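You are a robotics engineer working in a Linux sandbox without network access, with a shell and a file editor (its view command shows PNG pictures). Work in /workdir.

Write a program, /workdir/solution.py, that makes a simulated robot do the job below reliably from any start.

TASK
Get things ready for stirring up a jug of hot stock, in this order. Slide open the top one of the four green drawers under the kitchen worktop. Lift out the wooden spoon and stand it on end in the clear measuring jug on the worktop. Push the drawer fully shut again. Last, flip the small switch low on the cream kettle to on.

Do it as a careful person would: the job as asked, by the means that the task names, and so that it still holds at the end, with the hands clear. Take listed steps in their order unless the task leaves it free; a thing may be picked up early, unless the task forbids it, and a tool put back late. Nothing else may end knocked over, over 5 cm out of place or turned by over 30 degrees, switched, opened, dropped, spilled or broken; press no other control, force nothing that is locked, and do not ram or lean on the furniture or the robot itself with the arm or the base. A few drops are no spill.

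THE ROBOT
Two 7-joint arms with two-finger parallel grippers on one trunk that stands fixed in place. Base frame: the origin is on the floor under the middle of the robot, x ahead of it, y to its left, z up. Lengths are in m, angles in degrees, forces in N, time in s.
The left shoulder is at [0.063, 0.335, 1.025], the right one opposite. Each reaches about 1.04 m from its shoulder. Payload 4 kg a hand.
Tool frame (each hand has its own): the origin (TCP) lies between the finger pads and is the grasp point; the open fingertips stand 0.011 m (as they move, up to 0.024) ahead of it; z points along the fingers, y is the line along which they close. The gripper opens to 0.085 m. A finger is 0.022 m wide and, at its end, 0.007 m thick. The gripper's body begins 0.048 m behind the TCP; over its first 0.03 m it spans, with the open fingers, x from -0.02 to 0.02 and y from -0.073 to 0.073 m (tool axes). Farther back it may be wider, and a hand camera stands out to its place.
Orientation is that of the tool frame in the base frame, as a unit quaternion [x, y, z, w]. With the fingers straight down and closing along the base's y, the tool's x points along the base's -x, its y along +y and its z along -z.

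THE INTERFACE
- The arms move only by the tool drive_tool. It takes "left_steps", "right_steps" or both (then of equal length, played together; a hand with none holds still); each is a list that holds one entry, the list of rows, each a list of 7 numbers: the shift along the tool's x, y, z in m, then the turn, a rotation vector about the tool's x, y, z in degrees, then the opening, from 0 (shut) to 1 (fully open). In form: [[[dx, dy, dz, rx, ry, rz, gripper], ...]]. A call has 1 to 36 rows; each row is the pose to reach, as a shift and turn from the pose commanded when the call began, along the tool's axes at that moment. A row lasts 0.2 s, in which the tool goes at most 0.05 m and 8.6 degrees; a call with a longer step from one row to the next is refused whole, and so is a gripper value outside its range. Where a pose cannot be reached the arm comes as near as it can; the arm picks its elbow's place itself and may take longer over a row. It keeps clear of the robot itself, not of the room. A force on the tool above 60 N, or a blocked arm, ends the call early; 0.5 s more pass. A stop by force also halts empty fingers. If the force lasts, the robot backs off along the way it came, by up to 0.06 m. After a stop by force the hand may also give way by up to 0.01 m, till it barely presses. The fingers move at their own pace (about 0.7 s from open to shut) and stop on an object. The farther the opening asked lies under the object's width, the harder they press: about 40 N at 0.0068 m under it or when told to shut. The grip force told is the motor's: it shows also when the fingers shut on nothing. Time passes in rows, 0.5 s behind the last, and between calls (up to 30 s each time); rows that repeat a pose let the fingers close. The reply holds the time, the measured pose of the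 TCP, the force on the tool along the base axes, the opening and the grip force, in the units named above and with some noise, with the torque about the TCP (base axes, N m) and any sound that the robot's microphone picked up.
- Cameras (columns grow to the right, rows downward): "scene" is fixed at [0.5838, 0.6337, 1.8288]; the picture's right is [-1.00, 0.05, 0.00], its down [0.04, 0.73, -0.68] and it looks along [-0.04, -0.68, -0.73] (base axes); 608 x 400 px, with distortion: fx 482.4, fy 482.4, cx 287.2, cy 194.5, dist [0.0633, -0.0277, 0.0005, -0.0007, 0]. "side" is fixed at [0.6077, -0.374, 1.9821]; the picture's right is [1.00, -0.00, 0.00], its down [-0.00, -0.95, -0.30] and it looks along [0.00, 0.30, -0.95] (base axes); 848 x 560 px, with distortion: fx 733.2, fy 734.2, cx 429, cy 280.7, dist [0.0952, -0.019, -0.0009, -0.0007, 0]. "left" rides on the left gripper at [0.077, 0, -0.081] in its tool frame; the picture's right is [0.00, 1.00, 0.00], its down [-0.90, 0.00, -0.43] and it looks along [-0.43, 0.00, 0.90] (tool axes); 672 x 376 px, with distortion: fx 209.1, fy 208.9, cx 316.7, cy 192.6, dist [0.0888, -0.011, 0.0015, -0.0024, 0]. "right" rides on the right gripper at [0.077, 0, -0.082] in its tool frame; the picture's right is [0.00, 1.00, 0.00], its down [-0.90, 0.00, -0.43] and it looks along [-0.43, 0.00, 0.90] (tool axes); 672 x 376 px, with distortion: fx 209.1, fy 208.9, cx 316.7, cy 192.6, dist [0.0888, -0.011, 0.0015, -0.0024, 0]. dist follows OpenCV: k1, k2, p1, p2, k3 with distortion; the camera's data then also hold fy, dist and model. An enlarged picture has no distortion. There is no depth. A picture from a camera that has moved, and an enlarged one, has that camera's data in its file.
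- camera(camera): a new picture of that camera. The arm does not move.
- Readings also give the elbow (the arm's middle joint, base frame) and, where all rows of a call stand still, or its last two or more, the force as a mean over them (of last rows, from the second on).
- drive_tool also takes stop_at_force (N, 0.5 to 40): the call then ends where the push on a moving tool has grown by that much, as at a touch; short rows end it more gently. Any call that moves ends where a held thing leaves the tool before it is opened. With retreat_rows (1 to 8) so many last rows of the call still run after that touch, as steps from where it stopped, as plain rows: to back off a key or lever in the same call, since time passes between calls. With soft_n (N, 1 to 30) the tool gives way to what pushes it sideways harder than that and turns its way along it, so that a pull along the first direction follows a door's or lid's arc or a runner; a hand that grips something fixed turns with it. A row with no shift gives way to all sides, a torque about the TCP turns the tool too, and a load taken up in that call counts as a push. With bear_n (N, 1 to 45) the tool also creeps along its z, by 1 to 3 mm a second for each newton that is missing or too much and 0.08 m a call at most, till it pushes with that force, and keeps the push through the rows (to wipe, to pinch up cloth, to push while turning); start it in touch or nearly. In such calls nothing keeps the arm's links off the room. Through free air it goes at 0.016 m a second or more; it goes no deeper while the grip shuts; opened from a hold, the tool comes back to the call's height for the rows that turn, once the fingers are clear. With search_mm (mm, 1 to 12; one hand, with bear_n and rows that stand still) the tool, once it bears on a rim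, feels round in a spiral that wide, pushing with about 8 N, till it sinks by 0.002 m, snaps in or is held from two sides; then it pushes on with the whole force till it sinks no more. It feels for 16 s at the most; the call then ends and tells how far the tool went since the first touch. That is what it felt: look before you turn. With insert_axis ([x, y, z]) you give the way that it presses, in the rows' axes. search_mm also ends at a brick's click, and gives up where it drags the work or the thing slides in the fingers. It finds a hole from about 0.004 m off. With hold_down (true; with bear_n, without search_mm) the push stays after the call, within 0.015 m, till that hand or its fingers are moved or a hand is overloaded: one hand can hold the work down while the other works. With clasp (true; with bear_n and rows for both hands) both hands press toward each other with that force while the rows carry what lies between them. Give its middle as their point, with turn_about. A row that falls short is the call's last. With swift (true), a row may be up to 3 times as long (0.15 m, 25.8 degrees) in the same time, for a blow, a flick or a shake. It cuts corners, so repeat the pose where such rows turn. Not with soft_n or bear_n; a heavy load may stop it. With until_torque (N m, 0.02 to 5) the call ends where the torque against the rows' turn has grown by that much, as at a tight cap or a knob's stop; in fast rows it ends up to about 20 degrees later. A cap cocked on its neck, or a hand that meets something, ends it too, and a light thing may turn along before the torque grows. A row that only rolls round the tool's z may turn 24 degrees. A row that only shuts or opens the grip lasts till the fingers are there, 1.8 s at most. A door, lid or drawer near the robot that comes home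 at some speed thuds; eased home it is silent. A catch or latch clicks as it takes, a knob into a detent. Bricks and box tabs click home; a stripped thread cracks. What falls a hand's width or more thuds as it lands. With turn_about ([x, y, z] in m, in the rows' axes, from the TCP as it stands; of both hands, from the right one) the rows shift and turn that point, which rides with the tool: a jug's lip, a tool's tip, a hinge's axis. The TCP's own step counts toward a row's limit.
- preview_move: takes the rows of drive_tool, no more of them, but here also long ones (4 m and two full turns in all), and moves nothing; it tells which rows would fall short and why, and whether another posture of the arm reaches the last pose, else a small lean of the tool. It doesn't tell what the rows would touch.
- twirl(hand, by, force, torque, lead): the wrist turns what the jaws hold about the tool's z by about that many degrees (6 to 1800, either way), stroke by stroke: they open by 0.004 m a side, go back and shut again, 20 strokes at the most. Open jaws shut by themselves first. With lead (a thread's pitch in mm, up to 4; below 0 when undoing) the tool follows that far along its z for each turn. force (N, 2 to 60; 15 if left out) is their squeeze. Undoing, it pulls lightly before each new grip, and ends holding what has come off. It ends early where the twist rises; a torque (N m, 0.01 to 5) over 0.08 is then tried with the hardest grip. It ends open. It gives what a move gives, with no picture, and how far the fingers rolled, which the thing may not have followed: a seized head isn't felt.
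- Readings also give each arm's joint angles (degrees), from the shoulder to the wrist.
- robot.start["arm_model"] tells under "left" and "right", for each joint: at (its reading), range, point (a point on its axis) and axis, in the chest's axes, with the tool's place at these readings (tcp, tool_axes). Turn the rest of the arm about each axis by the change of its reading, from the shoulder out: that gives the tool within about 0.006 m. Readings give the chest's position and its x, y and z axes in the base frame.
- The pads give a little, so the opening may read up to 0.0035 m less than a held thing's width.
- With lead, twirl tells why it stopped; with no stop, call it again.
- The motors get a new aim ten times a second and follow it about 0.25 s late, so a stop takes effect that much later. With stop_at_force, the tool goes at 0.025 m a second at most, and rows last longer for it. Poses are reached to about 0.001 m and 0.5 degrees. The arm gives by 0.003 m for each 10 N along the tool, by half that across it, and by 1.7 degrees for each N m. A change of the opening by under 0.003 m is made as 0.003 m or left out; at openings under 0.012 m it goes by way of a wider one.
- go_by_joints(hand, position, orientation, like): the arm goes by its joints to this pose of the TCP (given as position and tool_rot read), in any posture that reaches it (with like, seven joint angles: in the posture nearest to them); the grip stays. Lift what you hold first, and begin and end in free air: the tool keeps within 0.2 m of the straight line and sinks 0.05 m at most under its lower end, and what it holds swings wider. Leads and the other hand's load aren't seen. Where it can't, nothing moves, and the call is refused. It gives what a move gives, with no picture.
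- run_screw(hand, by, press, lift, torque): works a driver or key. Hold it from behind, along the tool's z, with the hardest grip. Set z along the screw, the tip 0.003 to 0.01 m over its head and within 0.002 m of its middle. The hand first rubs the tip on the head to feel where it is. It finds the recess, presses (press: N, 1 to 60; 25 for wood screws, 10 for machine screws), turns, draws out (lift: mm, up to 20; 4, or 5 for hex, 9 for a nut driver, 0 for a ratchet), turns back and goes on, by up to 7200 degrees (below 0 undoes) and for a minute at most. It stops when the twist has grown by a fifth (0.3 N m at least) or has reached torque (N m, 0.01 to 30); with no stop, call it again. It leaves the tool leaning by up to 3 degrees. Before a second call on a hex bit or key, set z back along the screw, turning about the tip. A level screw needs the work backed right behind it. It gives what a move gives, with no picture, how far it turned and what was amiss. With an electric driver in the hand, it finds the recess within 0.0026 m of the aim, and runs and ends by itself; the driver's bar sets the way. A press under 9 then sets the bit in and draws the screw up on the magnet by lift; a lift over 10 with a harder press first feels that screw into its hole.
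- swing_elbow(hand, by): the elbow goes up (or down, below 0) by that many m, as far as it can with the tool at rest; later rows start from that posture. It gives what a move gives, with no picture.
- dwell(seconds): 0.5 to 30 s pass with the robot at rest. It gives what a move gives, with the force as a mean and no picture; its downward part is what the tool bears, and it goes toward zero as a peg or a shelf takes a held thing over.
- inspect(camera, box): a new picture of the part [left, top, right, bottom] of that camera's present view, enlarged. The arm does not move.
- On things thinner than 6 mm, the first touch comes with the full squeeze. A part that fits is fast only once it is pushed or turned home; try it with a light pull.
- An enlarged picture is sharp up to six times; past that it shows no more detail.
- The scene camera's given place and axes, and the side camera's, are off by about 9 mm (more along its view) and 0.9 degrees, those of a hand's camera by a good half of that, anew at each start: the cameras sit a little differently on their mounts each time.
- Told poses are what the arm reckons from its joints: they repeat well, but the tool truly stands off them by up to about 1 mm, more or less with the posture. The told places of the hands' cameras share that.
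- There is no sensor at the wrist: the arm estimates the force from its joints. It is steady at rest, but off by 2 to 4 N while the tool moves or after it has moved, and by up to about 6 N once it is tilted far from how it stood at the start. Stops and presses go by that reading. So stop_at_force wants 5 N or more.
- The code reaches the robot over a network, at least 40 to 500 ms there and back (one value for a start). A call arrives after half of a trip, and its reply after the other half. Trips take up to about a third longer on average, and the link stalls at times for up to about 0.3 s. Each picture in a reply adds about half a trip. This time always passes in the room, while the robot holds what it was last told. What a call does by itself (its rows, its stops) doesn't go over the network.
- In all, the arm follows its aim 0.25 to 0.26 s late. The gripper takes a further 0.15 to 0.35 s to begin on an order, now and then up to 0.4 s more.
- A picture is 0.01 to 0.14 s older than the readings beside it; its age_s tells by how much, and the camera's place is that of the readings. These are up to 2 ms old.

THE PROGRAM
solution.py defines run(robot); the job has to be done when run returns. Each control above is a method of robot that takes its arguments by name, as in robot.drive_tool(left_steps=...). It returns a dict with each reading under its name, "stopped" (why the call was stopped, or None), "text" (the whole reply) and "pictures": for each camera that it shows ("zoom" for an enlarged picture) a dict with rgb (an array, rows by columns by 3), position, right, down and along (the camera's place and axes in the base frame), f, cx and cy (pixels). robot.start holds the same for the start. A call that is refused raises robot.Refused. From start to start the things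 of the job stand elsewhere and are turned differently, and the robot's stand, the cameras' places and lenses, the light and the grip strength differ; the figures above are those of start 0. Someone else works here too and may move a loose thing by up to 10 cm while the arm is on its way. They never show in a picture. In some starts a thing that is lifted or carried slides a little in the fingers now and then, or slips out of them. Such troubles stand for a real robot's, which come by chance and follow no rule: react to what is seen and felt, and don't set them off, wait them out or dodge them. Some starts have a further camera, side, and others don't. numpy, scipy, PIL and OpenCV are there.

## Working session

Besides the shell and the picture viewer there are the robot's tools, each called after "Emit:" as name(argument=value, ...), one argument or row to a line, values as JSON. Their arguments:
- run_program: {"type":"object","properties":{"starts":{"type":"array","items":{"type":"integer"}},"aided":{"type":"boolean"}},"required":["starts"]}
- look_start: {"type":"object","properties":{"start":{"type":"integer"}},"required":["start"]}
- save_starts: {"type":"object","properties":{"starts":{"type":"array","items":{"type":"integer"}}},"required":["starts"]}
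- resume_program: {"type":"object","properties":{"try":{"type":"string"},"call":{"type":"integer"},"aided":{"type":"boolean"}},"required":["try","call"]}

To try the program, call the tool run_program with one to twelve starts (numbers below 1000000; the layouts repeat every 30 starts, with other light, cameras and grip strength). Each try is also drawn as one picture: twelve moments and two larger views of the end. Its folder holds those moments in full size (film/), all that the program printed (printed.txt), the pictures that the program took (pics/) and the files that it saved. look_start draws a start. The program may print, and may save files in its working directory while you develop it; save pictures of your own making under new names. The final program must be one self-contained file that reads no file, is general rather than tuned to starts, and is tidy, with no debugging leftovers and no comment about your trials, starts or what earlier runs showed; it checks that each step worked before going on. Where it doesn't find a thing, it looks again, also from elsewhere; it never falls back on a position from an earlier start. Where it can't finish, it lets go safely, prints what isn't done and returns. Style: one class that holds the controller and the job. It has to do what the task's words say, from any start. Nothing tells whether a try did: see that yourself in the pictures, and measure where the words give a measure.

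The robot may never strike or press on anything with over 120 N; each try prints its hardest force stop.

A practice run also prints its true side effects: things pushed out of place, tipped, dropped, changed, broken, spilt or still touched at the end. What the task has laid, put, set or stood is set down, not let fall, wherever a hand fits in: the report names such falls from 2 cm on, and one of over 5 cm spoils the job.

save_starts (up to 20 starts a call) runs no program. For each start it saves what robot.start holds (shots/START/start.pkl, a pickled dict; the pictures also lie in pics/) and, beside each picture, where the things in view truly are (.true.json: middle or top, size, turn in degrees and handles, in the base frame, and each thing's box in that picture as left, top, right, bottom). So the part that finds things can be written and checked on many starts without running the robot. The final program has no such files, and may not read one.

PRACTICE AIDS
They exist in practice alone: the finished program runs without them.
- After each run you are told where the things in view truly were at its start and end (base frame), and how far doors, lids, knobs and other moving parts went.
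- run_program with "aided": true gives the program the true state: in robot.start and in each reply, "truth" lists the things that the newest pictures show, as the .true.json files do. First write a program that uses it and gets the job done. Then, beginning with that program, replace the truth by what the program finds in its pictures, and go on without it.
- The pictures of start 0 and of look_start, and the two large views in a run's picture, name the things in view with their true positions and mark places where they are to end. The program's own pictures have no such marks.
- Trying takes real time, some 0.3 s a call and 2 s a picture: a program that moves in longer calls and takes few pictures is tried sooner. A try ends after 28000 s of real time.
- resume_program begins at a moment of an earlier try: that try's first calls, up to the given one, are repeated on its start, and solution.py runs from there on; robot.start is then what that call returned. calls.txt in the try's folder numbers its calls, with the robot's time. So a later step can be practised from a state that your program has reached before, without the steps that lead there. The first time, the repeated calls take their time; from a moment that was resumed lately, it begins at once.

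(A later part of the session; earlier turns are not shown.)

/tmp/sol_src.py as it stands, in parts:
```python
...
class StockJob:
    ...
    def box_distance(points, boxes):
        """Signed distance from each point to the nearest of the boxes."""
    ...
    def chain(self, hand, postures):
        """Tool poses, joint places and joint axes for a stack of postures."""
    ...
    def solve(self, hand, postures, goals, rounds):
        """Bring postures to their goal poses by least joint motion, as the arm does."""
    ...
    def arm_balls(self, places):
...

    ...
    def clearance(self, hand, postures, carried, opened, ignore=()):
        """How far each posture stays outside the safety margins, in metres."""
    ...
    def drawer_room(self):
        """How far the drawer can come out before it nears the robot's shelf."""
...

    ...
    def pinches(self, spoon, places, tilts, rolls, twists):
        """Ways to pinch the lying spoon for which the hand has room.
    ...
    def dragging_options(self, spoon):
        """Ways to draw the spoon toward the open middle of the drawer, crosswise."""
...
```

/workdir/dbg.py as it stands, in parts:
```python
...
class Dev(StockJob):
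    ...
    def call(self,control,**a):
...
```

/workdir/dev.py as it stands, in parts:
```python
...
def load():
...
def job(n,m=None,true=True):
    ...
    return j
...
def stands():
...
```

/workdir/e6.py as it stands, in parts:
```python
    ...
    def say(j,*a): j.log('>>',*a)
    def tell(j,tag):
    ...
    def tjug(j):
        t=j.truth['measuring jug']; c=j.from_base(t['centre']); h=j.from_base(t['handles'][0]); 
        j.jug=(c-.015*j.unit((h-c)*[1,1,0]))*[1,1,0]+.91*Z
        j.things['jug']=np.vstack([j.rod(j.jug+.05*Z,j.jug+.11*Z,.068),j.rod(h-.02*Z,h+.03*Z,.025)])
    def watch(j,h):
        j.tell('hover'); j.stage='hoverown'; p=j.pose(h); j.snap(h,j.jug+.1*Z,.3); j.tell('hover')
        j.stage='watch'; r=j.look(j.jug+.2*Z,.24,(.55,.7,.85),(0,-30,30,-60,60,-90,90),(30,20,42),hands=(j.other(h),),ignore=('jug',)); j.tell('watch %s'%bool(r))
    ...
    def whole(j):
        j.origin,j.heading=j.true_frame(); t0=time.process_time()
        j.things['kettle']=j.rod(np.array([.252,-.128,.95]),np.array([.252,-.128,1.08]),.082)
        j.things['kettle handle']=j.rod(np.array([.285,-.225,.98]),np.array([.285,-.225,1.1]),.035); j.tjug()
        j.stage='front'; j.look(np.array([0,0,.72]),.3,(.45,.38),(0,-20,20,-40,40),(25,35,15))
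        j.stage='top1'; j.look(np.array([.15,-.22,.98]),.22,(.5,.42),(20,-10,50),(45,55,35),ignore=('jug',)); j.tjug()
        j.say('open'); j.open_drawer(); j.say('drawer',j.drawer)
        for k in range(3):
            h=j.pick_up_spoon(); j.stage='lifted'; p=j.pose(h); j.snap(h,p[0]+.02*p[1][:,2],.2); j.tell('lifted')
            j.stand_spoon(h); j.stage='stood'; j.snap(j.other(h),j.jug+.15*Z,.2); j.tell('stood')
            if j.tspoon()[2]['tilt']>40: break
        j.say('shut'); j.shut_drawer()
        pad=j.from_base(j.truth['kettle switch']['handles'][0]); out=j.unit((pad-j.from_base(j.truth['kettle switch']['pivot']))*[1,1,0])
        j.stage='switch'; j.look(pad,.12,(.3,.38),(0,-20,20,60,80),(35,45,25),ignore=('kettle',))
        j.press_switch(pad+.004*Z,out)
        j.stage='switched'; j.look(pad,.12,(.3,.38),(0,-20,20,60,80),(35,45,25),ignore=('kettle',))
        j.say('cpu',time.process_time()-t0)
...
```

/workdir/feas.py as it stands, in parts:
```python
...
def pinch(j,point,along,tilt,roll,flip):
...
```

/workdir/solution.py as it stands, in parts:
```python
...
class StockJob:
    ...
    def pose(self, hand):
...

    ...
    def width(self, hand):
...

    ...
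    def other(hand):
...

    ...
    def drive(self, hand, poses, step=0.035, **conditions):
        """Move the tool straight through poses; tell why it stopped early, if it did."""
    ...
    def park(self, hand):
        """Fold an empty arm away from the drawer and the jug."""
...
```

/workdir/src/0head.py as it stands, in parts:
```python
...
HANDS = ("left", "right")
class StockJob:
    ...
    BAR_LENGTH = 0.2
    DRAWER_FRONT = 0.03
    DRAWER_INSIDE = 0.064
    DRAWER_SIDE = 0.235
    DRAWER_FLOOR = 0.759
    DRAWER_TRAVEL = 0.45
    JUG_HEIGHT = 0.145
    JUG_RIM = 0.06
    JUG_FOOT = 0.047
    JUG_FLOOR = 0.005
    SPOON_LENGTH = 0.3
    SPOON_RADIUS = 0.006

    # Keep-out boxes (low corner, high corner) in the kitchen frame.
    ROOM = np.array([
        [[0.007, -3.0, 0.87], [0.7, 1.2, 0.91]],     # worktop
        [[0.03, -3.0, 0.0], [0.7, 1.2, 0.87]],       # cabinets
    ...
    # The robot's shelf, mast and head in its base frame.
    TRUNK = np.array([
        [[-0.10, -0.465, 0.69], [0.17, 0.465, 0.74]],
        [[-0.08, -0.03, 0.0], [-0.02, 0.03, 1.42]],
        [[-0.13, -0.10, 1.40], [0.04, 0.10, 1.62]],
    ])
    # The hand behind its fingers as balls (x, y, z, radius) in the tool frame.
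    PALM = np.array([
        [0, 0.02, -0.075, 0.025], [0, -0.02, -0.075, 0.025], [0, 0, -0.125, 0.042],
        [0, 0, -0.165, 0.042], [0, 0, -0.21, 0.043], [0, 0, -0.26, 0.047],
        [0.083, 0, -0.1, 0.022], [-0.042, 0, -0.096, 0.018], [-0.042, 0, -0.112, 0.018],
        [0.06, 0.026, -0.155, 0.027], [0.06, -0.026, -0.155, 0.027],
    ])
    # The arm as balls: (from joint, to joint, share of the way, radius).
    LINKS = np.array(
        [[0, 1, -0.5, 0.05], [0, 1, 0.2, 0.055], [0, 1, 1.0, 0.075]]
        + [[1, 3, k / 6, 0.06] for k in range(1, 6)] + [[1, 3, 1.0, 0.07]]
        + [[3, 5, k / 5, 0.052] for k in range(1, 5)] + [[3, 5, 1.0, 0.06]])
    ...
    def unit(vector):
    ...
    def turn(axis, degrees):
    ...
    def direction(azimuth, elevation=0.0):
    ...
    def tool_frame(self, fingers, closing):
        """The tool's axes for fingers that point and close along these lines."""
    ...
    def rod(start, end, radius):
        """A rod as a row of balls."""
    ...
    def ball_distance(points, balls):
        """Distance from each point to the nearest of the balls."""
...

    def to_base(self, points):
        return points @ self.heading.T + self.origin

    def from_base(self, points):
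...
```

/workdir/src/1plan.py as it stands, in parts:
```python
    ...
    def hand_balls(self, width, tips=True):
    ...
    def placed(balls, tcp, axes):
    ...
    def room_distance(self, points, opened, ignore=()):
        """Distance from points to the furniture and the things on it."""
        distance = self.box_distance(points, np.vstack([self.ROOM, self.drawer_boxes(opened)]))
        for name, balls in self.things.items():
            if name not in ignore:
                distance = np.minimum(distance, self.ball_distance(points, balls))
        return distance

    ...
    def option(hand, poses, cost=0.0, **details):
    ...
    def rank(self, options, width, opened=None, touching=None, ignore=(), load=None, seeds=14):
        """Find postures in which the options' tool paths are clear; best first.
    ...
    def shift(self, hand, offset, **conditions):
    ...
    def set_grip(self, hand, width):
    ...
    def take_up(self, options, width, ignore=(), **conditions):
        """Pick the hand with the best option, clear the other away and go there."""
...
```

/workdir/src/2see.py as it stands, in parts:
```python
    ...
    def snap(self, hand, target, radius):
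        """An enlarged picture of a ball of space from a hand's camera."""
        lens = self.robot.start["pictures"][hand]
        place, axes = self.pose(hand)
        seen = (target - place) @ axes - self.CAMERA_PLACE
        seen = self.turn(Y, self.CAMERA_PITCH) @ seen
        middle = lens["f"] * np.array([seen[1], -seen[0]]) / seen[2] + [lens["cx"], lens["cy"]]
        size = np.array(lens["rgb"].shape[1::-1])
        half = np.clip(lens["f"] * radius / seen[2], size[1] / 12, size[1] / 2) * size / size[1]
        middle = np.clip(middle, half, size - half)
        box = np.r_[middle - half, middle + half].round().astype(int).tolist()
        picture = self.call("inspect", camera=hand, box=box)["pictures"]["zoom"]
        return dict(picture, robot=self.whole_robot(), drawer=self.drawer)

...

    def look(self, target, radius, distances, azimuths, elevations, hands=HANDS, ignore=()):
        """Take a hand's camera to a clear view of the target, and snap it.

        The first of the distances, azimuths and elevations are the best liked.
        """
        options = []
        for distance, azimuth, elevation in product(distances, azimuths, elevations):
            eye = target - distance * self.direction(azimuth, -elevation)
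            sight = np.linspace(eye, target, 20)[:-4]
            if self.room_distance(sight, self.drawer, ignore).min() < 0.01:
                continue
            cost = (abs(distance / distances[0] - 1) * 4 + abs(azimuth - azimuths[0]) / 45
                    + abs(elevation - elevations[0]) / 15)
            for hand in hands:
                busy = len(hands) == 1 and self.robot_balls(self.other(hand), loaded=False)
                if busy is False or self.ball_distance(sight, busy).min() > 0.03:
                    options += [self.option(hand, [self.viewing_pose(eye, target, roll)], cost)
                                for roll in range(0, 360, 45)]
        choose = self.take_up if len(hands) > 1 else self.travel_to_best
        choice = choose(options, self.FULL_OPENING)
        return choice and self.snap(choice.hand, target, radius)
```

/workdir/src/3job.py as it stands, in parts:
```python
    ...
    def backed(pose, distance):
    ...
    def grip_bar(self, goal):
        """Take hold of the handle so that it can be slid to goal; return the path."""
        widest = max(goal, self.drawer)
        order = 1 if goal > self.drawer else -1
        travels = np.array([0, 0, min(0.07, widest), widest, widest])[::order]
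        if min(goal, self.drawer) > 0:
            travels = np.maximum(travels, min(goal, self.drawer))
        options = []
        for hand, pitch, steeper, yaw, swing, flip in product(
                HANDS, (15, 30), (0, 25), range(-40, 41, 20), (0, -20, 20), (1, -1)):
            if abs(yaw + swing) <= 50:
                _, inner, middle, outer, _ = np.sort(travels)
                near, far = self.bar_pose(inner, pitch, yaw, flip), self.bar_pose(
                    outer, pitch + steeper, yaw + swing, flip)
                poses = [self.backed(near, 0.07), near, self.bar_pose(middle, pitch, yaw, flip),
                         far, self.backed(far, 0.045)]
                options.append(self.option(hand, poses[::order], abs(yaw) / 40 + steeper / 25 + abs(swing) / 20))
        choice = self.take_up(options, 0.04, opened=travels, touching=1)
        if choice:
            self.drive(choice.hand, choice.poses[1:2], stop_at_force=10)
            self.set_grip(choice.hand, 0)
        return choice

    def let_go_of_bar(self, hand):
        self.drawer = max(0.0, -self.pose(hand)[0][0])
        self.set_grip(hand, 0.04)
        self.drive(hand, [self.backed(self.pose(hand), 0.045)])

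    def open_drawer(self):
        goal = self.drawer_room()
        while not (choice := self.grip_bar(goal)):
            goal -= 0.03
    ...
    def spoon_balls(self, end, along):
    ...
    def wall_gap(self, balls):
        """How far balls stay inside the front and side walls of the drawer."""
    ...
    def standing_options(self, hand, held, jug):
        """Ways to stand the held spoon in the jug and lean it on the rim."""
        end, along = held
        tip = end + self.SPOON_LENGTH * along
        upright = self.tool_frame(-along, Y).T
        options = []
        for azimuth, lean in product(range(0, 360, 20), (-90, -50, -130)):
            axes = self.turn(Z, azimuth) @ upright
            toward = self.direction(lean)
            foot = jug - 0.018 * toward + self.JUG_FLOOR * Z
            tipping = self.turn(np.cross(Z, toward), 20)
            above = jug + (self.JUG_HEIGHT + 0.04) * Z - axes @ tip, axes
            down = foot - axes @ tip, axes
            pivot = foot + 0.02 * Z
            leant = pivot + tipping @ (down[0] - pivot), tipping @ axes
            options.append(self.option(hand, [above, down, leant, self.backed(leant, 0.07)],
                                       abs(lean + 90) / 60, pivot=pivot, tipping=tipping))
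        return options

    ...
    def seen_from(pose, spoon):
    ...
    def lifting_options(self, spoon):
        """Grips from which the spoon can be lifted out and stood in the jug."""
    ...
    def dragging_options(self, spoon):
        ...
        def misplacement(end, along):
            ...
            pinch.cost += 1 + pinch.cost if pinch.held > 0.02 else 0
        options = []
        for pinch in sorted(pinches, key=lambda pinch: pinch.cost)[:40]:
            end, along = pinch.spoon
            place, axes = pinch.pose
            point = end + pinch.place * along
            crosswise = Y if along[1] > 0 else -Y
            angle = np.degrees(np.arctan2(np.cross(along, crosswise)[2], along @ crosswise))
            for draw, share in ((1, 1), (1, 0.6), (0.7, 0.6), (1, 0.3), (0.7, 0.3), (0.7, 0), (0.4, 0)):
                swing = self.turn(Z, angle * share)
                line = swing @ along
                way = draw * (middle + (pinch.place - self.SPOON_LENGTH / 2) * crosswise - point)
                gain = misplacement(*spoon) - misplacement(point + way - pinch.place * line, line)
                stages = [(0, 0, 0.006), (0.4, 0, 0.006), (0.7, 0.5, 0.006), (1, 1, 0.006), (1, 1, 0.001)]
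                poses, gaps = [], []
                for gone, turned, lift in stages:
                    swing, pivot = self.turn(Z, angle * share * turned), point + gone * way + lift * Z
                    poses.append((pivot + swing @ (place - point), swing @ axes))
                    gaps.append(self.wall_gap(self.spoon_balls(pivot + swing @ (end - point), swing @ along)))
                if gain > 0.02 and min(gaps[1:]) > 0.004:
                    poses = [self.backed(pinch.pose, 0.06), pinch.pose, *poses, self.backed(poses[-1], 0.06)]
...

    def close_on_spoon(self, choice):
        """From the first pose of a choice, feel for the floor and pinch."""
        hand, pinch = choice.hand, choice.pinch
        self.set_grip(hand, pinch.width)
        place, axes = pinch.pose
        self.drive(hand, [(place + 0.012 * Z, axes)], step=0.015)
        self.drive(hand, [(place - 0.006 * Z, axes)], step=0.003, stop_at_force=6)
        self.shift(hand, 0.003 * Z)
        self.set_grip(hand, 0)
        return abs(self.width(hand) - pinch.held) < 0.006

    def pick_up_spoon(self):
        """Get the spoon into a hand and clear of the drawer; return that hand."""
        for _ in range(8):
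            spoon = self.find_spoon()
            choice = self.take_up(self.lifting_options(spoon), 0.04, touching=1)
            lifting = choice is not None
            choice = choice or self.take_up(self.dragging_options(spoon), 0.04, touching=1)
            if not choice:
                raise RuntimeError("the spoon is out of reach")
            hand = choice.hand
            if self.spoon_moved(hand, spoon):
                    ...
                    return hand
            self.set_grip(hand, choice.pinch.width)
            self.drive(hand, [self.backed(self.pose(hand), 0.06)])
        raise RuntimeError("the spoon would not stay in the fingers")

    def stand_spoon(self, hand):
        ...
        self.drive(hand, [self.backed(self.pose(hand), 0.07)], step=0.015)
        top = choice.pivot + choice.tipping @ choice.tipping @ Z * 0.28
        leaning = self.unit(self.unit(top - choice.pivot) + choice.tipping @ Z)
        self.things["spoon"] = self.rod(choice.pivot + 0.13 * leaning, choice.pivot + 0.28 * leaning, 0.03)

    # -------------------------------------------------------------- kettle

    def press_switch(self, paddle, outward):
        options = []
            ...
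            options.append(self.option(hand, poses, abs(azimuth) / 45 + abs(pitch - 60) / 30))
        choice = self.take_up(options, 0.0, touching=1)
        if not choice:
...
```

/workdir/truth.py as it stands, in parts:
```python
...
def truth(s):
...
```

View /workdir/v/a.png

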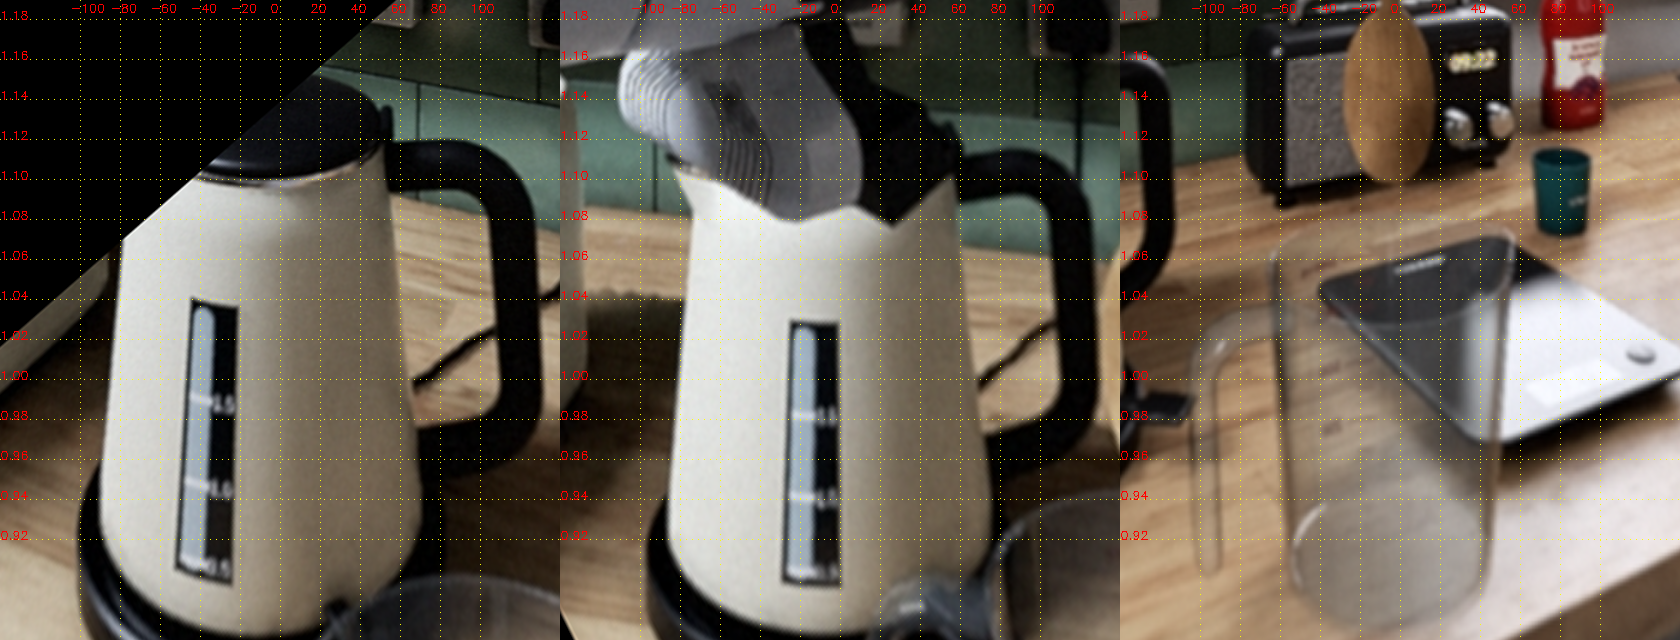

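```bash
cd /workdir
python3 - <<'EOF'
s=open('src/1plan.py').read()
s=s.replace('''        for name, balls in self.things.items():
            if name not in ignore:
                distance = np.minimum(distance, self.ball_distance(points, balls))
''','''        for name, cones in self.things.items():
            if name not in ignore:
                distance = np.minimum(distance, self.cone_distance(points, cones))
''')
open('src/1plan.py','w').write(s)
s=open('src/0head.py').read()
s=s.replace('''    def to_base(self, points):''','''    def cone_distance(self, points, cones):
        """Distance to upright cones on the worktop: (x, y, foot radius, top radius, height)."""
        x, y, z = np.moveaxis(points - self.WORKTOP * Z, -1, 0).astype(np.float32)
        nearest = np.inf
        for a, b, foot, top, height in np.asarray(cones, np.float32):
            aside = np.hypot(x - a, y - b) - foot - (top - foot) * np.clip(z / height, 0, 1)
            beyond = np.maximum(z - height, -z)
            outside = np.hypot(np.maximum(aside, 0), np.maximum(beyond, 0))
            nearest = np.minimum(nearest, outside + np.minimum(np.maximum(aside, beyond), 0))
        return nearest

    def to_base(self, points):''')
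open('src/0head.py','w').write(s)
s=open('src/3job.py').read()
a=s.index("    def press_switch(");b=s.index("        choice = self.take_up(options, 0.0, touching=1)")
s=s[:a]+'''    def pressing_options(self, paddle, outward):
        """Ways to bring the shut fingertips' lowest corner down on the paddle."""
        options, hand_shape = [], self.hand_balls(0, False)
        for azimuth, pitch, roll in product(np.arange(-120, 121, 7.5), (12, 18, 26, 36, 48, 60, 72, 84),
                                            range(0, 360, 30)):
            across = self.turn(Z, azimuth) @ np.cross(outward, Z)
            fingers = self.turn(across, pitch) @ np.cross(across, Z)
            axes = self.tool_frame(fingers, self.turn(fingers, roll) @ across)
            touch = paddle - axes @ (self.FINGERTIP * Z - np.sign(axes[2].round(3)) * [0.011, 0.007, 0])
            balls = self.placed(hand_shape, touch[None] - 0.012 * Z, axes[None])[0]
            gap = (self.room_distance(balls[:, :3], self.drawer) - balls[:, 3]).min()
            if gap > 0.004:
                over = touch + 0.015 * Z, axes
                poses = [self.backed(over, 0.06), over, (touch - 0.012 * Z, axes)]
                cost = 150 * max(0, 0.025 - gap) + max(0, 30 - pitch) / 30
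                options += [self.option(hand, poses, cost, gap=gap, tag=(azimuth,pitch,roll)) for hand in HANDS]
        return options

    def press_switch(self, paddle, outward):
        options = self.pressing_options(paddle, outward)
'''+s[b:]
s=s.replace('''        top = choice.pivot + choice.tipping @ choice.tipping @ Z * 0.28
        leaning = self.unit(self.unit(top - choice.pivot) + choice.tipping @ Z)
        self.things["spoon"] = self.rod(choice.pivot + 0.13 * leaning, choice.pivot + 0.28 * leaning, 0.03)
''','''        self.things["spoon"] = [[*(self.jug + reach * choice.toward)[:2], 0.03, 0.03, 0.29]
                                for reach in (0.05, 0.08, 0.11)]
''').replace("pivot=pivot, tipping=tipping","toward=toward")
s=s.replace("self.shift(hand, 0.003 * Z)\n        self.set_grip(hand, 0)","self.shift(hand, 0.0015 * Z)\n        self.set_grip(hand, 0)")
open('src/3job.py','w').write(s)
s=open('src/2see.py').read()
s+='''
    def place_jug(self, centre, azimuth):
        self.jug = np.array([*centre[:2], self.WORKTOP])
        cones = [[0, self.JUG_FOOT, self.JUG_RIM, self.JUG_HEIGHT], [0.07, 0.013, 0.013, 0.127],
                 [0.09, 0.013, 0.013, 0.122], [-0.06, 0.012, 0.012, self.JUG_HEIGHT]]
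        self.things["jug"] = [[*(self.jug + reach * self.direction(azimuth))[:2], *shape]
                              for reach, *shape in cones]

    def place_kettle(self, centre, azimuth):
        self.kettle = np.array([*centre[:2], self.WORKTOP])
        cones = [[0, 0, 0.081, 0.062, 0.222], [0, 0, 0.09, 0.09, 0.023], [0, 0, 0.03, 0.03, 0.245],
                 [0.09, 60, 0.018, 0.018, 0.205], [0.125, 60, 0.018, 0.018, 0.205],
                 [0.065, -120, 0.02, 0.02, 0.215]]
        self.things["kettle"] = [[*(self.kettle + reach * self.direction(azimuth + angle))[:2], *shape]
                                 for reach, angle, *shape in cones]
'''
open('src/2see.py','w').write(s)
s=open('src/0head.py').read()
s=s.replace("JUG_FOOT = 0.047","JUG_FOOT = 0.049")
open('src/0head.py','w').write(s)
EOF
cat > t3.py <<'EOF'
from dev import *
m=load(); X,Y,Z=np.eye(3)
for s in stands():
    j=job(s,m); t=truth(s)['measuring jug']; c=j.from_base(t['centre']); hd=j.unit((j.from_base(t['handles'][0])-c)*[1,1,0]); az=np.degrees(np.arctan2(hd[1],hd[0]))
    j.place_jug(c-.015*hd,az); j.place_kettle([.252,-.128],-130)
    j.things['spoon']=[[*(j.jug+r*-Y)[:2],.03,.03,.29] for r in (.05,.08,.11)]
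    out=j.direction(-130); t0=time.time()
    o=j.pressing_options(np.array([.177,-.217,.956])+.003*out,out); t1=time.time(); r=j.rank(o,0,touching=1,ignore=m.HANDS)
    print(s,j.jug[:2].round(3),round(az),len(o),len(r),round(t1-t0,1),round(time.time()-t1,1),[(c.hand[0],tuple(map(float,c.tag)),round(float(c.gap),3)) for c in r[:1]],max([round(float(c.gap),3) for c in r]+[0]))
EOF
python3 t3.py
```

```text
0 [ 0.067 -0.29 ] 90 418 74 2.3 0.0 [('l', (-105.0, 26.0, 60.0), 0.007)] 0.008
1 [ 0.067 -0.29 ] 91 410 100 2.2 0.1 [('l', (-97.5, 36.0, 330.0), 0.012)] 0.012
2 [ 0.067 -0.29 ] 91 410 237 2.3 0.1 [('r', (-82.5, 84.0, 240.0), 0.01)] 0.013
3 [ 0.067 -0.29 ] 90 418 355 2.3 0.2 [('r', (45.0, 26.0, 240.0), 0.022)] 0.022
5 [ 0.067 -0.29 ] 91 410 228 2.2 0.1 [('r', (-97.5, 36.0, 330.0), 0.012)] 0.012
6 [ 0.067 -0.29 ] 90 418 43 2.2 0.1 [('l', (-97.5, 12.0, 120.0), 0.008)] 0.008
7 [ 0.067 -0.29 ] 90 418 119 2.2 0.1 [('l', (-97.5, 36.0, 330.0), 0.012)] 0.012
9 [ 0.066 -0.291] 90 436 276 2.2 0.2 [('r', (45.0, 26.0, 240.0), 0.023)] 0.023
10 [ 0.067 -0.29 ] 90 418 153 2.1 0.1 [('r', (-97.5, 36.0, 330.0), 0.012)] 0.012
11 [ 0.067 -0.29 ] 90 418 189 2.2 0.1 [('r', (-97.5, 36.0, 330.0), 0.012)] 0.012
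14 [ 0.067 -0.29 ] 90 418 102 2.3 0.1 [('l', (-97.5, 36.0, 330.0), 0.012)] 0.012
15 [ 0.067 -0.29 ] 90 418 123 2.2 0.1 [('l', (-97.5, 36.0, 330.0), 0.012)] 0.012
17 [ 0.067 -0.29 ] 90 418 0 2.2 0.0 [] 0
19 [ 0.067 -0.29 ] 90 418 125 2.2 0.1 [('l', (-97.5, 36.0, 330.0), 0.012)] 0.012
23 [ 0.067 -0.29 ] 90 418 62 2.3 0.1 [('l', (-97.5, 12.0, 120.0), 0.008)] 0.008
24 [ 0.066 -0.291] 90 436 131 2.3 0.1 [('r', (60.0, 48.0, 150.0), 0.024)] 0.024
25 [ 0.067 -0.29 ] 90 418 131 2.3 0.1 [('l', (-97.5, 36.0, 330.0), 0.012)] 0.012
26 [ 0.067 -0.29 ] 90 418 217 2.2 0.1 [('r', (-97.5, 36.0, 330.0), 0.012)] 0.013
27 [ 0.049 -0.238] 96 696 506 2.3 0.3 [('r', (37.5, 36.0, 330.0), 0.033)] 0.037
29 [ 0.066 -0.291] 90 436 181 2.3 0.2 [('l', (-97.5, 36.0, 330.0), 0.012)] 0.012
```

```bash
cd /workdir && python3 - <<'EOF'
s=open('src/2see.py').read()
s=s.replace('''[0.07, 0.013, 0.013, 0.127],
                 [0.09, 0.013, 0.013, 0.122], [-0.06''','''[0.07, 0.009, 0.009, 0.128],
                 [0.083, 0.009, 0.009, 0.124], [0.095, 0.008, 0.008, 0.112], [-0.06''')
open('src/2see.py','w').write(s)
s=open('src/0head.py').read()
s=s.replace('''[0, 0, -0.125, 0.042],
        [0, 0, -0.165, 0.042], [0, 0, -0.21, 0.043], [0, 0, -0.26, 0.047],''','''[0, 0, -0.122, 0.039],
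        [0, 0, -0.15, 0.039], [0, 0, -0.18, 0.039], [0, 0, -0.215, 0.042], [0, 0, -0.26, 0.047],''')
open('src/0head.py','w').write(s)
s=open('src/3job.py').read()
s=s.replace("np.arange(-120, 121, 7.5), (12, 18, 26, 36, 48, 60, 72, 84)","range(-120, 121, 5), (12, 18, 26, 36, 48, 60, 72, 84)")
open('src/3job.py','w').write(s)
EOF
sed -i 's/for s in stands():/for s in (0,1,2,6,17,23,26):/' t3.py
cat >> t3.py <<'EOF'
    if s==17:
        for c in o[::2]:
            if -100<c.tag[0]<-70 and c.tag[1]<30:
                P,A=c.poses[2]; b=j.placed(j.hand_balls(0,False),P[None],A[None])[0]; dd=j.room_distance(b[:,:3],0)-b[:,3]
                rr=np.linalg.norm(P-.31*A[:,2]-j.from_base(j.arms['left'].points[1]))
                if rr<.74: print('   ',c.tag,round(float(c.gap),3),dd.argmin(),round(rr,3))
EOF
python3 t3.py
```

```text
0 [ 0.067 -0.29 ] 90 656 197 3.5 0.1 [('l', (-105.0, 26.0, 60.0), 0.008)] 0.014
1 [ 0.067 -0.29 ] 91 650 231 3.4 0.1 [('l', (-95.0, 36.0, 330.0), 0.014)] 0.014
2 [ 0.067 -0.29 ] 91 650 467 3.4 0.2 [('r', (-80.0, 84.0, 240.0), 0.011)] 0.017
6 [ 0.067 -0.29 ] 90 656 90 3.5 0.1 [('l', (-95.0, 12.0, 120.0), 0.008)] 0.009
17 [ 0.067 -0.29 ] 90 656 7 3.4 0.0 [('l', (-95.0, 12.0, 120.0), 0.008)] 0.008
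    (-95, 12, 120) 0.008 15 0.728
    (-95, 12, 300) 0.004 10 0.728
    (-95, 18, 120) 0.007 7 0.737
23 [ 0.067 -0.29 ] 90 656 152 3.5 0.1 [('r', (-90.0, 36.0, 330.0), 0.007)] 0.009
26 [ 0.067 -0.29 ] 90 656 560 3.4 0.2 [('r', (-95.0, 36.0, 330.0), 0.014)] 0.017
```

```bash
cd /workdir && cat > t2.py <<'EOF'
from dev import *
m=load(); X,Y,Z=np.eye(3)
SP={5:(.388,.091,-39,.27),29:(.41,.038,-19,.27)}
for s,(x,y,yaw,d) in SP.items():
    j=job(s,m); j.drawer=d=j.drawer_room(); j.place_jug([.067,-.29],90); j.place_kettle([.252,-.128],-130)
    a=j.direction(yaw); end=np.array([x-d,y,.766])-.15*a
    o=j.dragging_options((end,a))
    print(s,d,end,len(o))
    seen=set()
    for c in o[::2]:
        g=[]
        for k,(P,A) in enumerate(c.poses):
            sh=j.hand_balls(.04,k==0); b=j.placed(sh,P[None],A[None])[0]; dd=j.room_distance(b[:,:3],d)-b[:,3]; g.append((round(float(dd.min())*1000),int(dd.argmin())))
        rr=[[round(float(np.linalg.norm(P-.31*A[:,2]-j.from_base(j.arms[h].points[1]))),2) for P,A in (c.poses[1],c.poses[-1])] for h in m.HANDS]
        if len(seen)<14 and (min(x[0] for x in g[2:])>0 or s==5): seen.add(id(c)); print('  ',c.pinch.place,c.pinch.tilt,c.pinch.flip,(c.poses[-2][0]-c.poses[1][0]).round(2),g,rr)
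EOF
python3 t2.py | cut -c1-200
```

```text
5 0.265 [0.00642811 0.18539806 0.766     ] 10
   0.02 42 1 [-0.11 -0.03  0.  ] [(27, 11), (9, 8), (9, 8), (7, 11), (-26, 7), (-5, 7), (-5, 7), (23, 16)] [[0.31, 0.08], [0.5, 0.67]]
   0.02 42 1 [-0.12 -0.03  0.  ] [(27, 11), (9, 8), (9, 8), (7, 11), (-29, 11), (-31, 11), (-32, 11), (-16, 7)] [[0.31, 0.17], [0.5, 0.51]]
   0.02 42 1 [-0.08 -0.02  0.  ] [(27, 11), (9, 8), (9, 8), (19, 11), (-4, 11), (-22, 7), (-22, 7), (8, 11)] [[0.31, 0.14], [0.5, 0.55]]
   0.02 42 1 [-0.12 -0.04  0.  ] [(27, 11), (9, 8), (9, 8), (7, 11), (-31, 11), (-26, 7), (-27, 10), (-4, 15)] [[0.31, 0.28], [0.5, 0.4]]
   0.02 42 1 [-0.08 -0.03  0.  ] [(27, 11), (9, 8), (9, 8), (19, 11), (-8, 11), (-29, 11), (-29, 11), (-30, 7)] [[0.31, 0.26], [0.5, 0.44]]
29 0.265 [0.00317221 0.08683522 0.766     ] 224
   0.02 42 1 [-0.08 -0.15  0.  ] [(28, 7), (8, 8), (8, 8), (22, 10), (3, 10), (15, 11), (11, 11), (7, 7)] [[0.33, 0.67], [0.55, 0.55]]
   0.012 42 1 [-0.1  -0.23  0.  ] [(21, 7), (15, 8), (15, 8), (4, 10), (10, 10), (3, 7), (3, 7), (16, 15)] [[0.36, 0.82], [0.53, 0.75]]
   0.012 42 1 [-0.1  -0.23  0.  ] [(26, 10), (14, 8), (14, 8), (3, 10), (13, 11), (3, 7), (3, 7), (20, 14)] [[0.39, 0.81], [0.54, 0.7]]
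   0.02 42 1 [-0.08 -0.15  0.  ] [(28, 11), (8, 8), (8, 8), (20, 11), (11, 10), (8, 11), (3, 11), (2, 7)] [[0.37, 0.71], [0.54, 0.6]]
   0.012 42 1 [-0.08 -0.16  0.  ] [(18, 10), (16, 17), (16, 17), (12, 10), (4, 10), (15, 10), (11, 10), (1, 7)] [[0.35, 0.67], [0.53, 0.53]]
   0.02 42 1 [-0.08 -0.15  0.  ] [(23, 10), (9, 17), (9, 17), (16, 10), (7, 10), (16, 10), (12, 10), (4, 7)] [[0.35, 0.67], [0.54, 0.53]]
   0.012 42 1 [-0.1  -0.22  0.  ] [(32, 21), (7, 8), (7, 8), (9, 10), (6, 11), (3, 7), (3, 7), (16, 15)] [[0.43, 0.82], [0.55, 0.75]]
   0.012 42 1 [-0.08 -0.16  0.  ] [(32, 21), (7, 8), (7, 8), (22, 10), (9, 10), (1, 10), (1, 10), (1, 7)] [[0.43, 0.67], [0.55, 0.54]]
```

```bash
cd /workdir && python3 - <<'EOF'
s=open('src/3job.py').read()
s=s.replace("gain = misplacement(*spoon) - misplacement(","gain = misplacement(end, along) - misplacement(")
s=s.replace('''            for draw, share in ((1, 1), (1, 0.6), (0.7, 0.6), (1, 0.3), (0.7, 0.3), (0.7, 0), (0.4, 0)):
                swing = self.turn(Z, angle * share)
                line = swing @ along
                way = draw * (middle + (pinch.place - self.SPOON_LENGTH / 2) * crosswise - point)
''','''            for draw, share in ((1, 1), (1, 0.6), (0.6, 0.6), (1, 0.3), (0.6, 0.3), (1, 0), (0.6, 0), (0.35, 0)):
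                line = self.turn(Z, angle * share) @ along
                way = middle + (pinch.place - self.SPOON_LENGTH / 2) * line - point
                way[0] = draw * (middle[0] - point[0])
                way[1] *= min(draw, 0.2 + share)
''')
# lean
s=s.replace("for azimuth, lean in product(range(0, 360, 20), (-90, -50, -130)):","for azimuth, lean in product(range(0, 360, 20), (0, -25, 25)):")
s=s.replace("toward = self.direction(lean)","toward = self.turn(Z, lean) @ self.unit(jug - self.kettle)")
s=s.replace("foot = jug - 0.018 * toward + self.JUG_FLOOR * Z","foot = jug + self.JUG_FLOOR * Z").replace("self.turn(np.cross(Z, toward), 20)","self.turn(np.cross(Z, toward), 17)").replace("abs(lean + 90) / 60","abs(lean) / 50")
s=s.replace(", gap=gap, tag=(azimuth,pitch,roll))",")")
open('src/3job.py','w').write(s)
s=open('src/2see.py').read()
s=s.replace("hands=HANDS, ignore=()):\n        \"\"\"Take a hand's","hands=HANDS, ignore=(),\n             rolls=range(0, 360, 45)):\n        \"\"\"Take a hand's").replace("for roll in range(0, 360, 45)]","for roll in rolls]")
s=s.replace("return dict(picture, robot=","return dict(picture, camera=hand, robot=")
open('src/2see.py','w').write(s)
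s=open('e6.py').read()
s=s.replace('''        j.jug=(c-.015*j.unit((h-c)*[1,1,0]))*[1,1,0]+.91*Z
        j.things['jug']=np.vstack([j.rod(j.jug+.05*Z,j.jug+.11*Z,.068),j.rod(h-.02*Z,h+.03*Z,.025)])''','''        u=j.unit((h-c)*[1,1,0]); j.place_jug(c-.015*u,np.degrees(np.arctan2(u[1],u[0])))''')
a=s.index("        j.things['kettle']=");b=s.index("        j.say('open')")
s=s[:a]+'''        j.things['unknown']=[[.2,y,.21,.21,.26] for y in np.arange(-.6,.21,.1)]
        for h in HANDS:
            sh=j.from_base(j.arms[h].points[1]); t=np.array([.13,-.22,.97]); az=np.degrees(np.arctan2(*(t-sh)[1::-1]))
            j.park(j.other(h))
            for k,(dist,da,el,roll) in enumerate(((.5,0,45,0),(.6,-18,38,90),(.45,0,58,180),(.55,18,42,270))):
                j.stage='cal'+h[0]+str(k)
                if not j.look(t,.26,(dist,dist*1.2,dist*1.45),(az+da,az+da/2,az),(el,el-10,el-20),hands=(h,),ignore=('unknown',),rolls=(roll,roll-30,roll+30)): print('no',j.stage)
        del j.things['unknown']; j.place_kettle([.252,-.128],-130); j.tjug()
        j.stage='front'; j.look(np.array([0,0,.72]),.3,(.45,.38),(0,-20,20,-40,40),(25,35,15))
'''+s[b:]
s=s.replace("j.stage='hoverown'; p=j.pose(h); j.snap(h,j.jug+.1*Z,.3); j.tell('hover')","j.stage='hoverown'; j.call('inspect',camera=h,box=[0,0,672,376])")
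s=s.replace("j.press_switch(pad+.004*Z,out)","j.press_switch(pad+.004*Z+.002*out,out)")
open('e6.py','w').write(s)
EOF
cat src/[0-9]*.py dbg.py e6.py > solution.py
cat > t2.py <<'EOF'
from dev import *
m=load(); X,Y,Z=np.eye(3)
SP={5:(.388,.091,-39,.27),29:(.41,.038,-19,.27),2:(.337,-.095,-59,.2795),9:(.308,.107,176,.26),18:(.335,.017,-177,.27),20:(.25,.034,12,.27),27:(.379,.017,12,.2795)}
for s,(x,y,yaw,d) in SP.items():
    j=job(s,m); j.drawer=d=j.drawer_room(); j.place_jug([.067,-.29],90); j.place_kettle([.252,-.128],-130)
    a=j.direction(yaw); sp=np.array([x-d,y,.766])-.15*a,a
    print(s,end=' ')
    for it in range(7):
        r=j.rank(j.lifting_options(sp),.04,touching=1,ignore=m.HANDS)
        if r: print('LIFT',r[0].hand[0]); break
        r=j.rank(j.dragging_options(sp),.04,touching=1,ignore=m.HANDS)
        if not r: print('FAIL'); break
        c=r[0]; e,l=j.seen_from(c.poses[1],c.pinch.spoon); P,A=c.poses[-2]; sp=(P+A@e)*[1,1,0]+.766*Z,A@l
        print(len(r),c.hand[0],c.pinch.place,c.pinch.tilt,'->',sp[0][:2].round(2),round(np.degrees(np.arctan2(sp[1][1],sp[1][0]))),end=' | ')
EOF
python3 t2.py
```

```text
5 FAIL
29 101 r 0.012 42 -> [-0.06 -0.04] 54 | 2459 l 0.04 15 -> [-0.1  -0.15] 90 | LIFT r
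2 746 r 0.02 42 -> [-0.11  0.12] -70 | LIFT r
9 1246 r 0.263 -30 -> [-0.09 -0.15] 90 | LIFT r
18 1694 l 0.263 -15 -> [-0.1   0.15] -90 | LIFT r
20 1751 l 0.08 0 -> [-0.1  -0.15] 90 | LIFT r
27 287 r 0.012 15 -> [-0.1  -0.15] 90 | LIFT r
```

```bash
cd /workdir && cat > t5.py <<'EOF'
from dev import *
m=load(); X,Y,Z=np.eye(3)
s=5;x,y,yaw=(.388,.091,-39)
j=job(s,m); j.drawer=d=j.drawer_room(); j.place_jug([.067,-.29],90); j.place_kettle([.252,-.128],-130)
a=j.direction(yaw); end=np.array([x-d,y,.766])-.15*a
o=j.dragging_options((end,a))
print([(p.place,p.tilt,p.flip,round(p.cost,2)) for p in j.pinches((end,a), (0.012, 0.02, 0.04),(0, 15, 30, 36,42,47), (0, 10, -10), (0, 20, -20, 38, -38,45))])
for c in o[1::2]:
    g=[]
    for k,(P,A) in enumerate(c.poses):
        sh=j.hand_balls(.04,k==0); b=j.placed(sh,P[None],A[None])[0]; dd=j.room_distance(b[:,:3],d)-b[:,3]; g.append((round(float(dd.min())*1000),int(dd.argmin())))
    print('  ',(c.poses[-2][0]-c.poses[1][0]).round(2),g)
for h in m.HANDS:
  for k in (0,1):
    P,A=o[0].poses[k]
    q=j.random.uniform(*j.arms[h].limits*.8,(300,7)); q[:,3]=80
    q,ok=j.solve(h,q,(np.tile(P,(300,1)),np.tile(A,(300,1,1))),25); q=q[ok]
    if len(q):
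        cl=j.clearance(h,q,j.hand_balls(.04,False),d,m.HANDS); lo,hi=j.arms[h].limits; sl=np.minimum(q-lo,hi-q).min(1)
        i=np.argsort(-np.minimum(cl*1000,sl))[:4]; print(h,k,ok.sum(),cl[i].round(3),sl[i].round(),q[i[0]].round())
        tcp,ax,pl,_=j.chain(h,q[i[:1]]); b=np.concatenate([j.arm_balls(pl)[:,3:],j.placed(j.hand_balls(.04,False),tcp,ax)],1)[0]
        print('    trunk',((j.box_distance(j.to_base(b[:,:3]),j.TRUNK)-b[:,3])*1000).round().astype(int)[:18],'wrist base',j.to_base(pl[0,5]).round(2))
    else: print(h,k,'none')
EOF
python3 t5.py | cut -c1-250
```

```text
[(0.012, 42, 1, np.float64(3.97)), (0.012, 47, 1, np.float64(4.0)), (0.02, 42, 1, np.float64(3.58)), (0.02, 42, 1, np.float64(4.15)), (0.02, 47, 1, np.float64(3.72)), (0.02, 47, 1, np.float64(3.52))]
   [-0.11 -0.03  0.  ] [(27, 11), (9, 8), (9, 8), (7, 11), (-26, 7), (-5, 7), (-5, 7), (23, 16)]
   [-0.12 -0.05  0.  ] [(27, 11), (9, 8), (9, 8), (7, 11), (-29, 11), (-31, 11), (-32, 11), (-16, 7)]
   [-0.07 -0.03  0.  ] [(27, 11), (9, 8), (9, 8), (22, 11), (4, 11), (-30, 7), (-30, 7), (5, 7)]
   [-0.12 -0.05  0.  ] [(27, 11), (9, 8), (9, 8), (7, 11), (-31, 11), (-26, 7), (-27, 10), (-4, 15)]
   [-0.07 -0.05  0.  ] [(27, 11), (9, 8), (9, 8), (22, 11), (0, 11), (-17, 11), (-17, 11), (-18, 7)]
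   [-0.12 -0.03  0.  ] [(27, 11), (9, 8), (9, 8), (7, 11), (-29, 11), (-23, 7), (-23, 7), (2, 1)]
   [-0.07 -0.03  0.  ] [(27, 11), (9, 8), (9, 8), (22, 11), (5, 11), (-17, 11), (-17, 11), (-30, 7)]
   [-0.04 -0.03  0.  ] [(27, 11), (9, 8), (9, 8), (23, 13), (22, 11), (13, 11), (9, 11), (-2, 7)]
left 0 175 [0.023 0.023 0.023 0.023] [16. 16. 16. 16.] [  7.  64. -69. 129.  78. 101.  12.]
    trunk [257 290 329 360 383 405 393 371 326 280 230 203 221 207 216 227 239 256] wrist base [0.26 0.08 1.06]
left 1 196 [0.005 0.005 0.005 0.005] [11. 13. 14. 13.] [  78.   55.   50.  134. -158.  -10. -104.]
    trunk [204 158 120  95  90  91 139 168 200 234 238 198 219 196 200 207 214 227] wrist base [0.29 0.12 1.01]
right 0 238 [0.023 0.023 0.023 0.023] [43. 41. 34. 42.] [ 30.  62. -59. 102. 119.  48.  69.]
    trunk [247 250 265 291 309 322 332 307 281 257 230 203 221 207 216 227 239 256] wrist base [0.26 0.08 1.06]
right 1 240 [0.005 0.005 0.005 0.005] [46. 49. 19.  7.] [  46.   57.  -28.   95.  -57.  -26. -129.]
    trunk [230 215 213 222 233 235 273 269 265 264 238 198 219 196 200 207 214 227] wrist base [0.29 0.12 1.01]
```

```bash
cd /workdir && python3 - <<'EOF'
s=open('src/3job.py').read()
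a=s.index("        options = []\n        for pinch in sorted(pinches");b=s.index("    def close_on_spoon")
s=s[:a]+'''        options = []
        drags = ((1, 1), (1, 0.6), (0.6, 0.6), (1, 0.3), (0.6, 0.3), (1, 0), (0.6, 0), (0.35, 0))
        for pinch, crosswise, (draw, share) in product(
                sorted(pinches, key=lambda pinch: pinch.cost)[:40], (Y, -Y), drags):
            (end, along), (place, axes) = pinch.spoon, pinch.pose
            point = end + pinch.place * along
            angle = share * np.degrees(np.arctan2(np.cross(along, crosswise)[2], along @ crosswise))
            line = self.turn(Z, angle) @ along
            way = middle + (pinch.place - self.SPOON_LENGTH / 2) * line - point
            way = np.array([draw * (middle[0] - point[0]), min(draw, 0.2 + share) * way[1], 0])
            gain = misplacement(end, along) - misplacement(point + way - pinch.place * line, line)
            if along @ crosswise < -0.4 or gain < 0.02:
                continue
            poses, gaps = [], []
            for gone, turned, lift in ((0, 0, 5), (0.4, 0, 5), (0.7, 0.5, 5), (1, 1, 5), (1, 1, 1), (1, 1, 55)):
                swing, pivot = self.turn(Z, angle * turned), point + gone * way + 0.001 * lift * Z
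                poses.append((pivot + swing @ (place - point), swing @ axes))
                gaps.append(self.wall_gap(self.spoon_balls(pivot + swing @ (end - point), swing @ along)))
            if min(gaps[1:]) > 0.004:
                poses = [self.backed(pinch.pose, 0.06), pinch.pose, *poses]
                options += [self.option(hand, poses, pinch.cost - 15 * gain, pinch=pinch) for hand in HANDS]
        return options

'''+s[b:]
s=s.replace('''            self.set_grip(hand, choice.pinch.width)
            self.drive(hand, [self.backed(self.pose(hand), 0.06)])
''','''            self.set_grip(hand, choice.pinch.width)
            self.rise_from_drawer(hand)
''')
s=s.replace('''    def pick_up_spoon(self):''','''    def rise_from_drawer(self, hand):
        """Lift the hand off the drawer's floor, upward or backward as there is room."""
        place, axes = self.pose(hand)
        ends = place + 0.055 * self.unit(Z * np.linspace(1, 0, 5)[:, None]
                                         - axes[:, 2] * np.linspace(0, 1, 5)[:, None])
        shape = self.hand_balls(self.width(hand), False)
        balls = self.placed(shape, ends, np.tile(axes, (5, 1, 1)))
        gaps = (self.room_distance(balls[..., :3], self.drawer) - shape[:, 3]).min(1)
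        self.drive(hand, [(ends[gaps.argmax()], axes)], step=0.02)

    def pick_up_spoon(self):''')
open('src/3job.py','w').write(s)
EOF
sed -i 's/P,A=c.poses\[-2\]/P,A=c.poses[-2]/' t2.py; python3 t2.py; cat src/[0-9]*.py dbg.py e6.py > solution.py
```

```text
5 26 r 0.02 42 -> [-0.04  0.14] -1 | 1115 r 0.012 15 -> [-0.1   0.15] -90 | LIFT r
29 495 r 0.012 42 -> [-0.06 -0.04] 54 | 2650 l 0.04 15 -> [-0.1  -0.15] 90 | LIFT r
2 1465 l 0.02 42 -> [-0.11  0.12] -70 | LIFT r
9 1885 r 0.263 -30 -> [-0.09 -0.15] 90 | LIFT r
18 3111 l 0.263 -15 -> [-0.1   0.15] -90 | LIFT r
20 2681 l 0.08 0 -> [-0.1  -0.15] 90 | LIFT r
27 874 r 0.012 15 -> [-0.1   0.15] -90 | LIFT r
```

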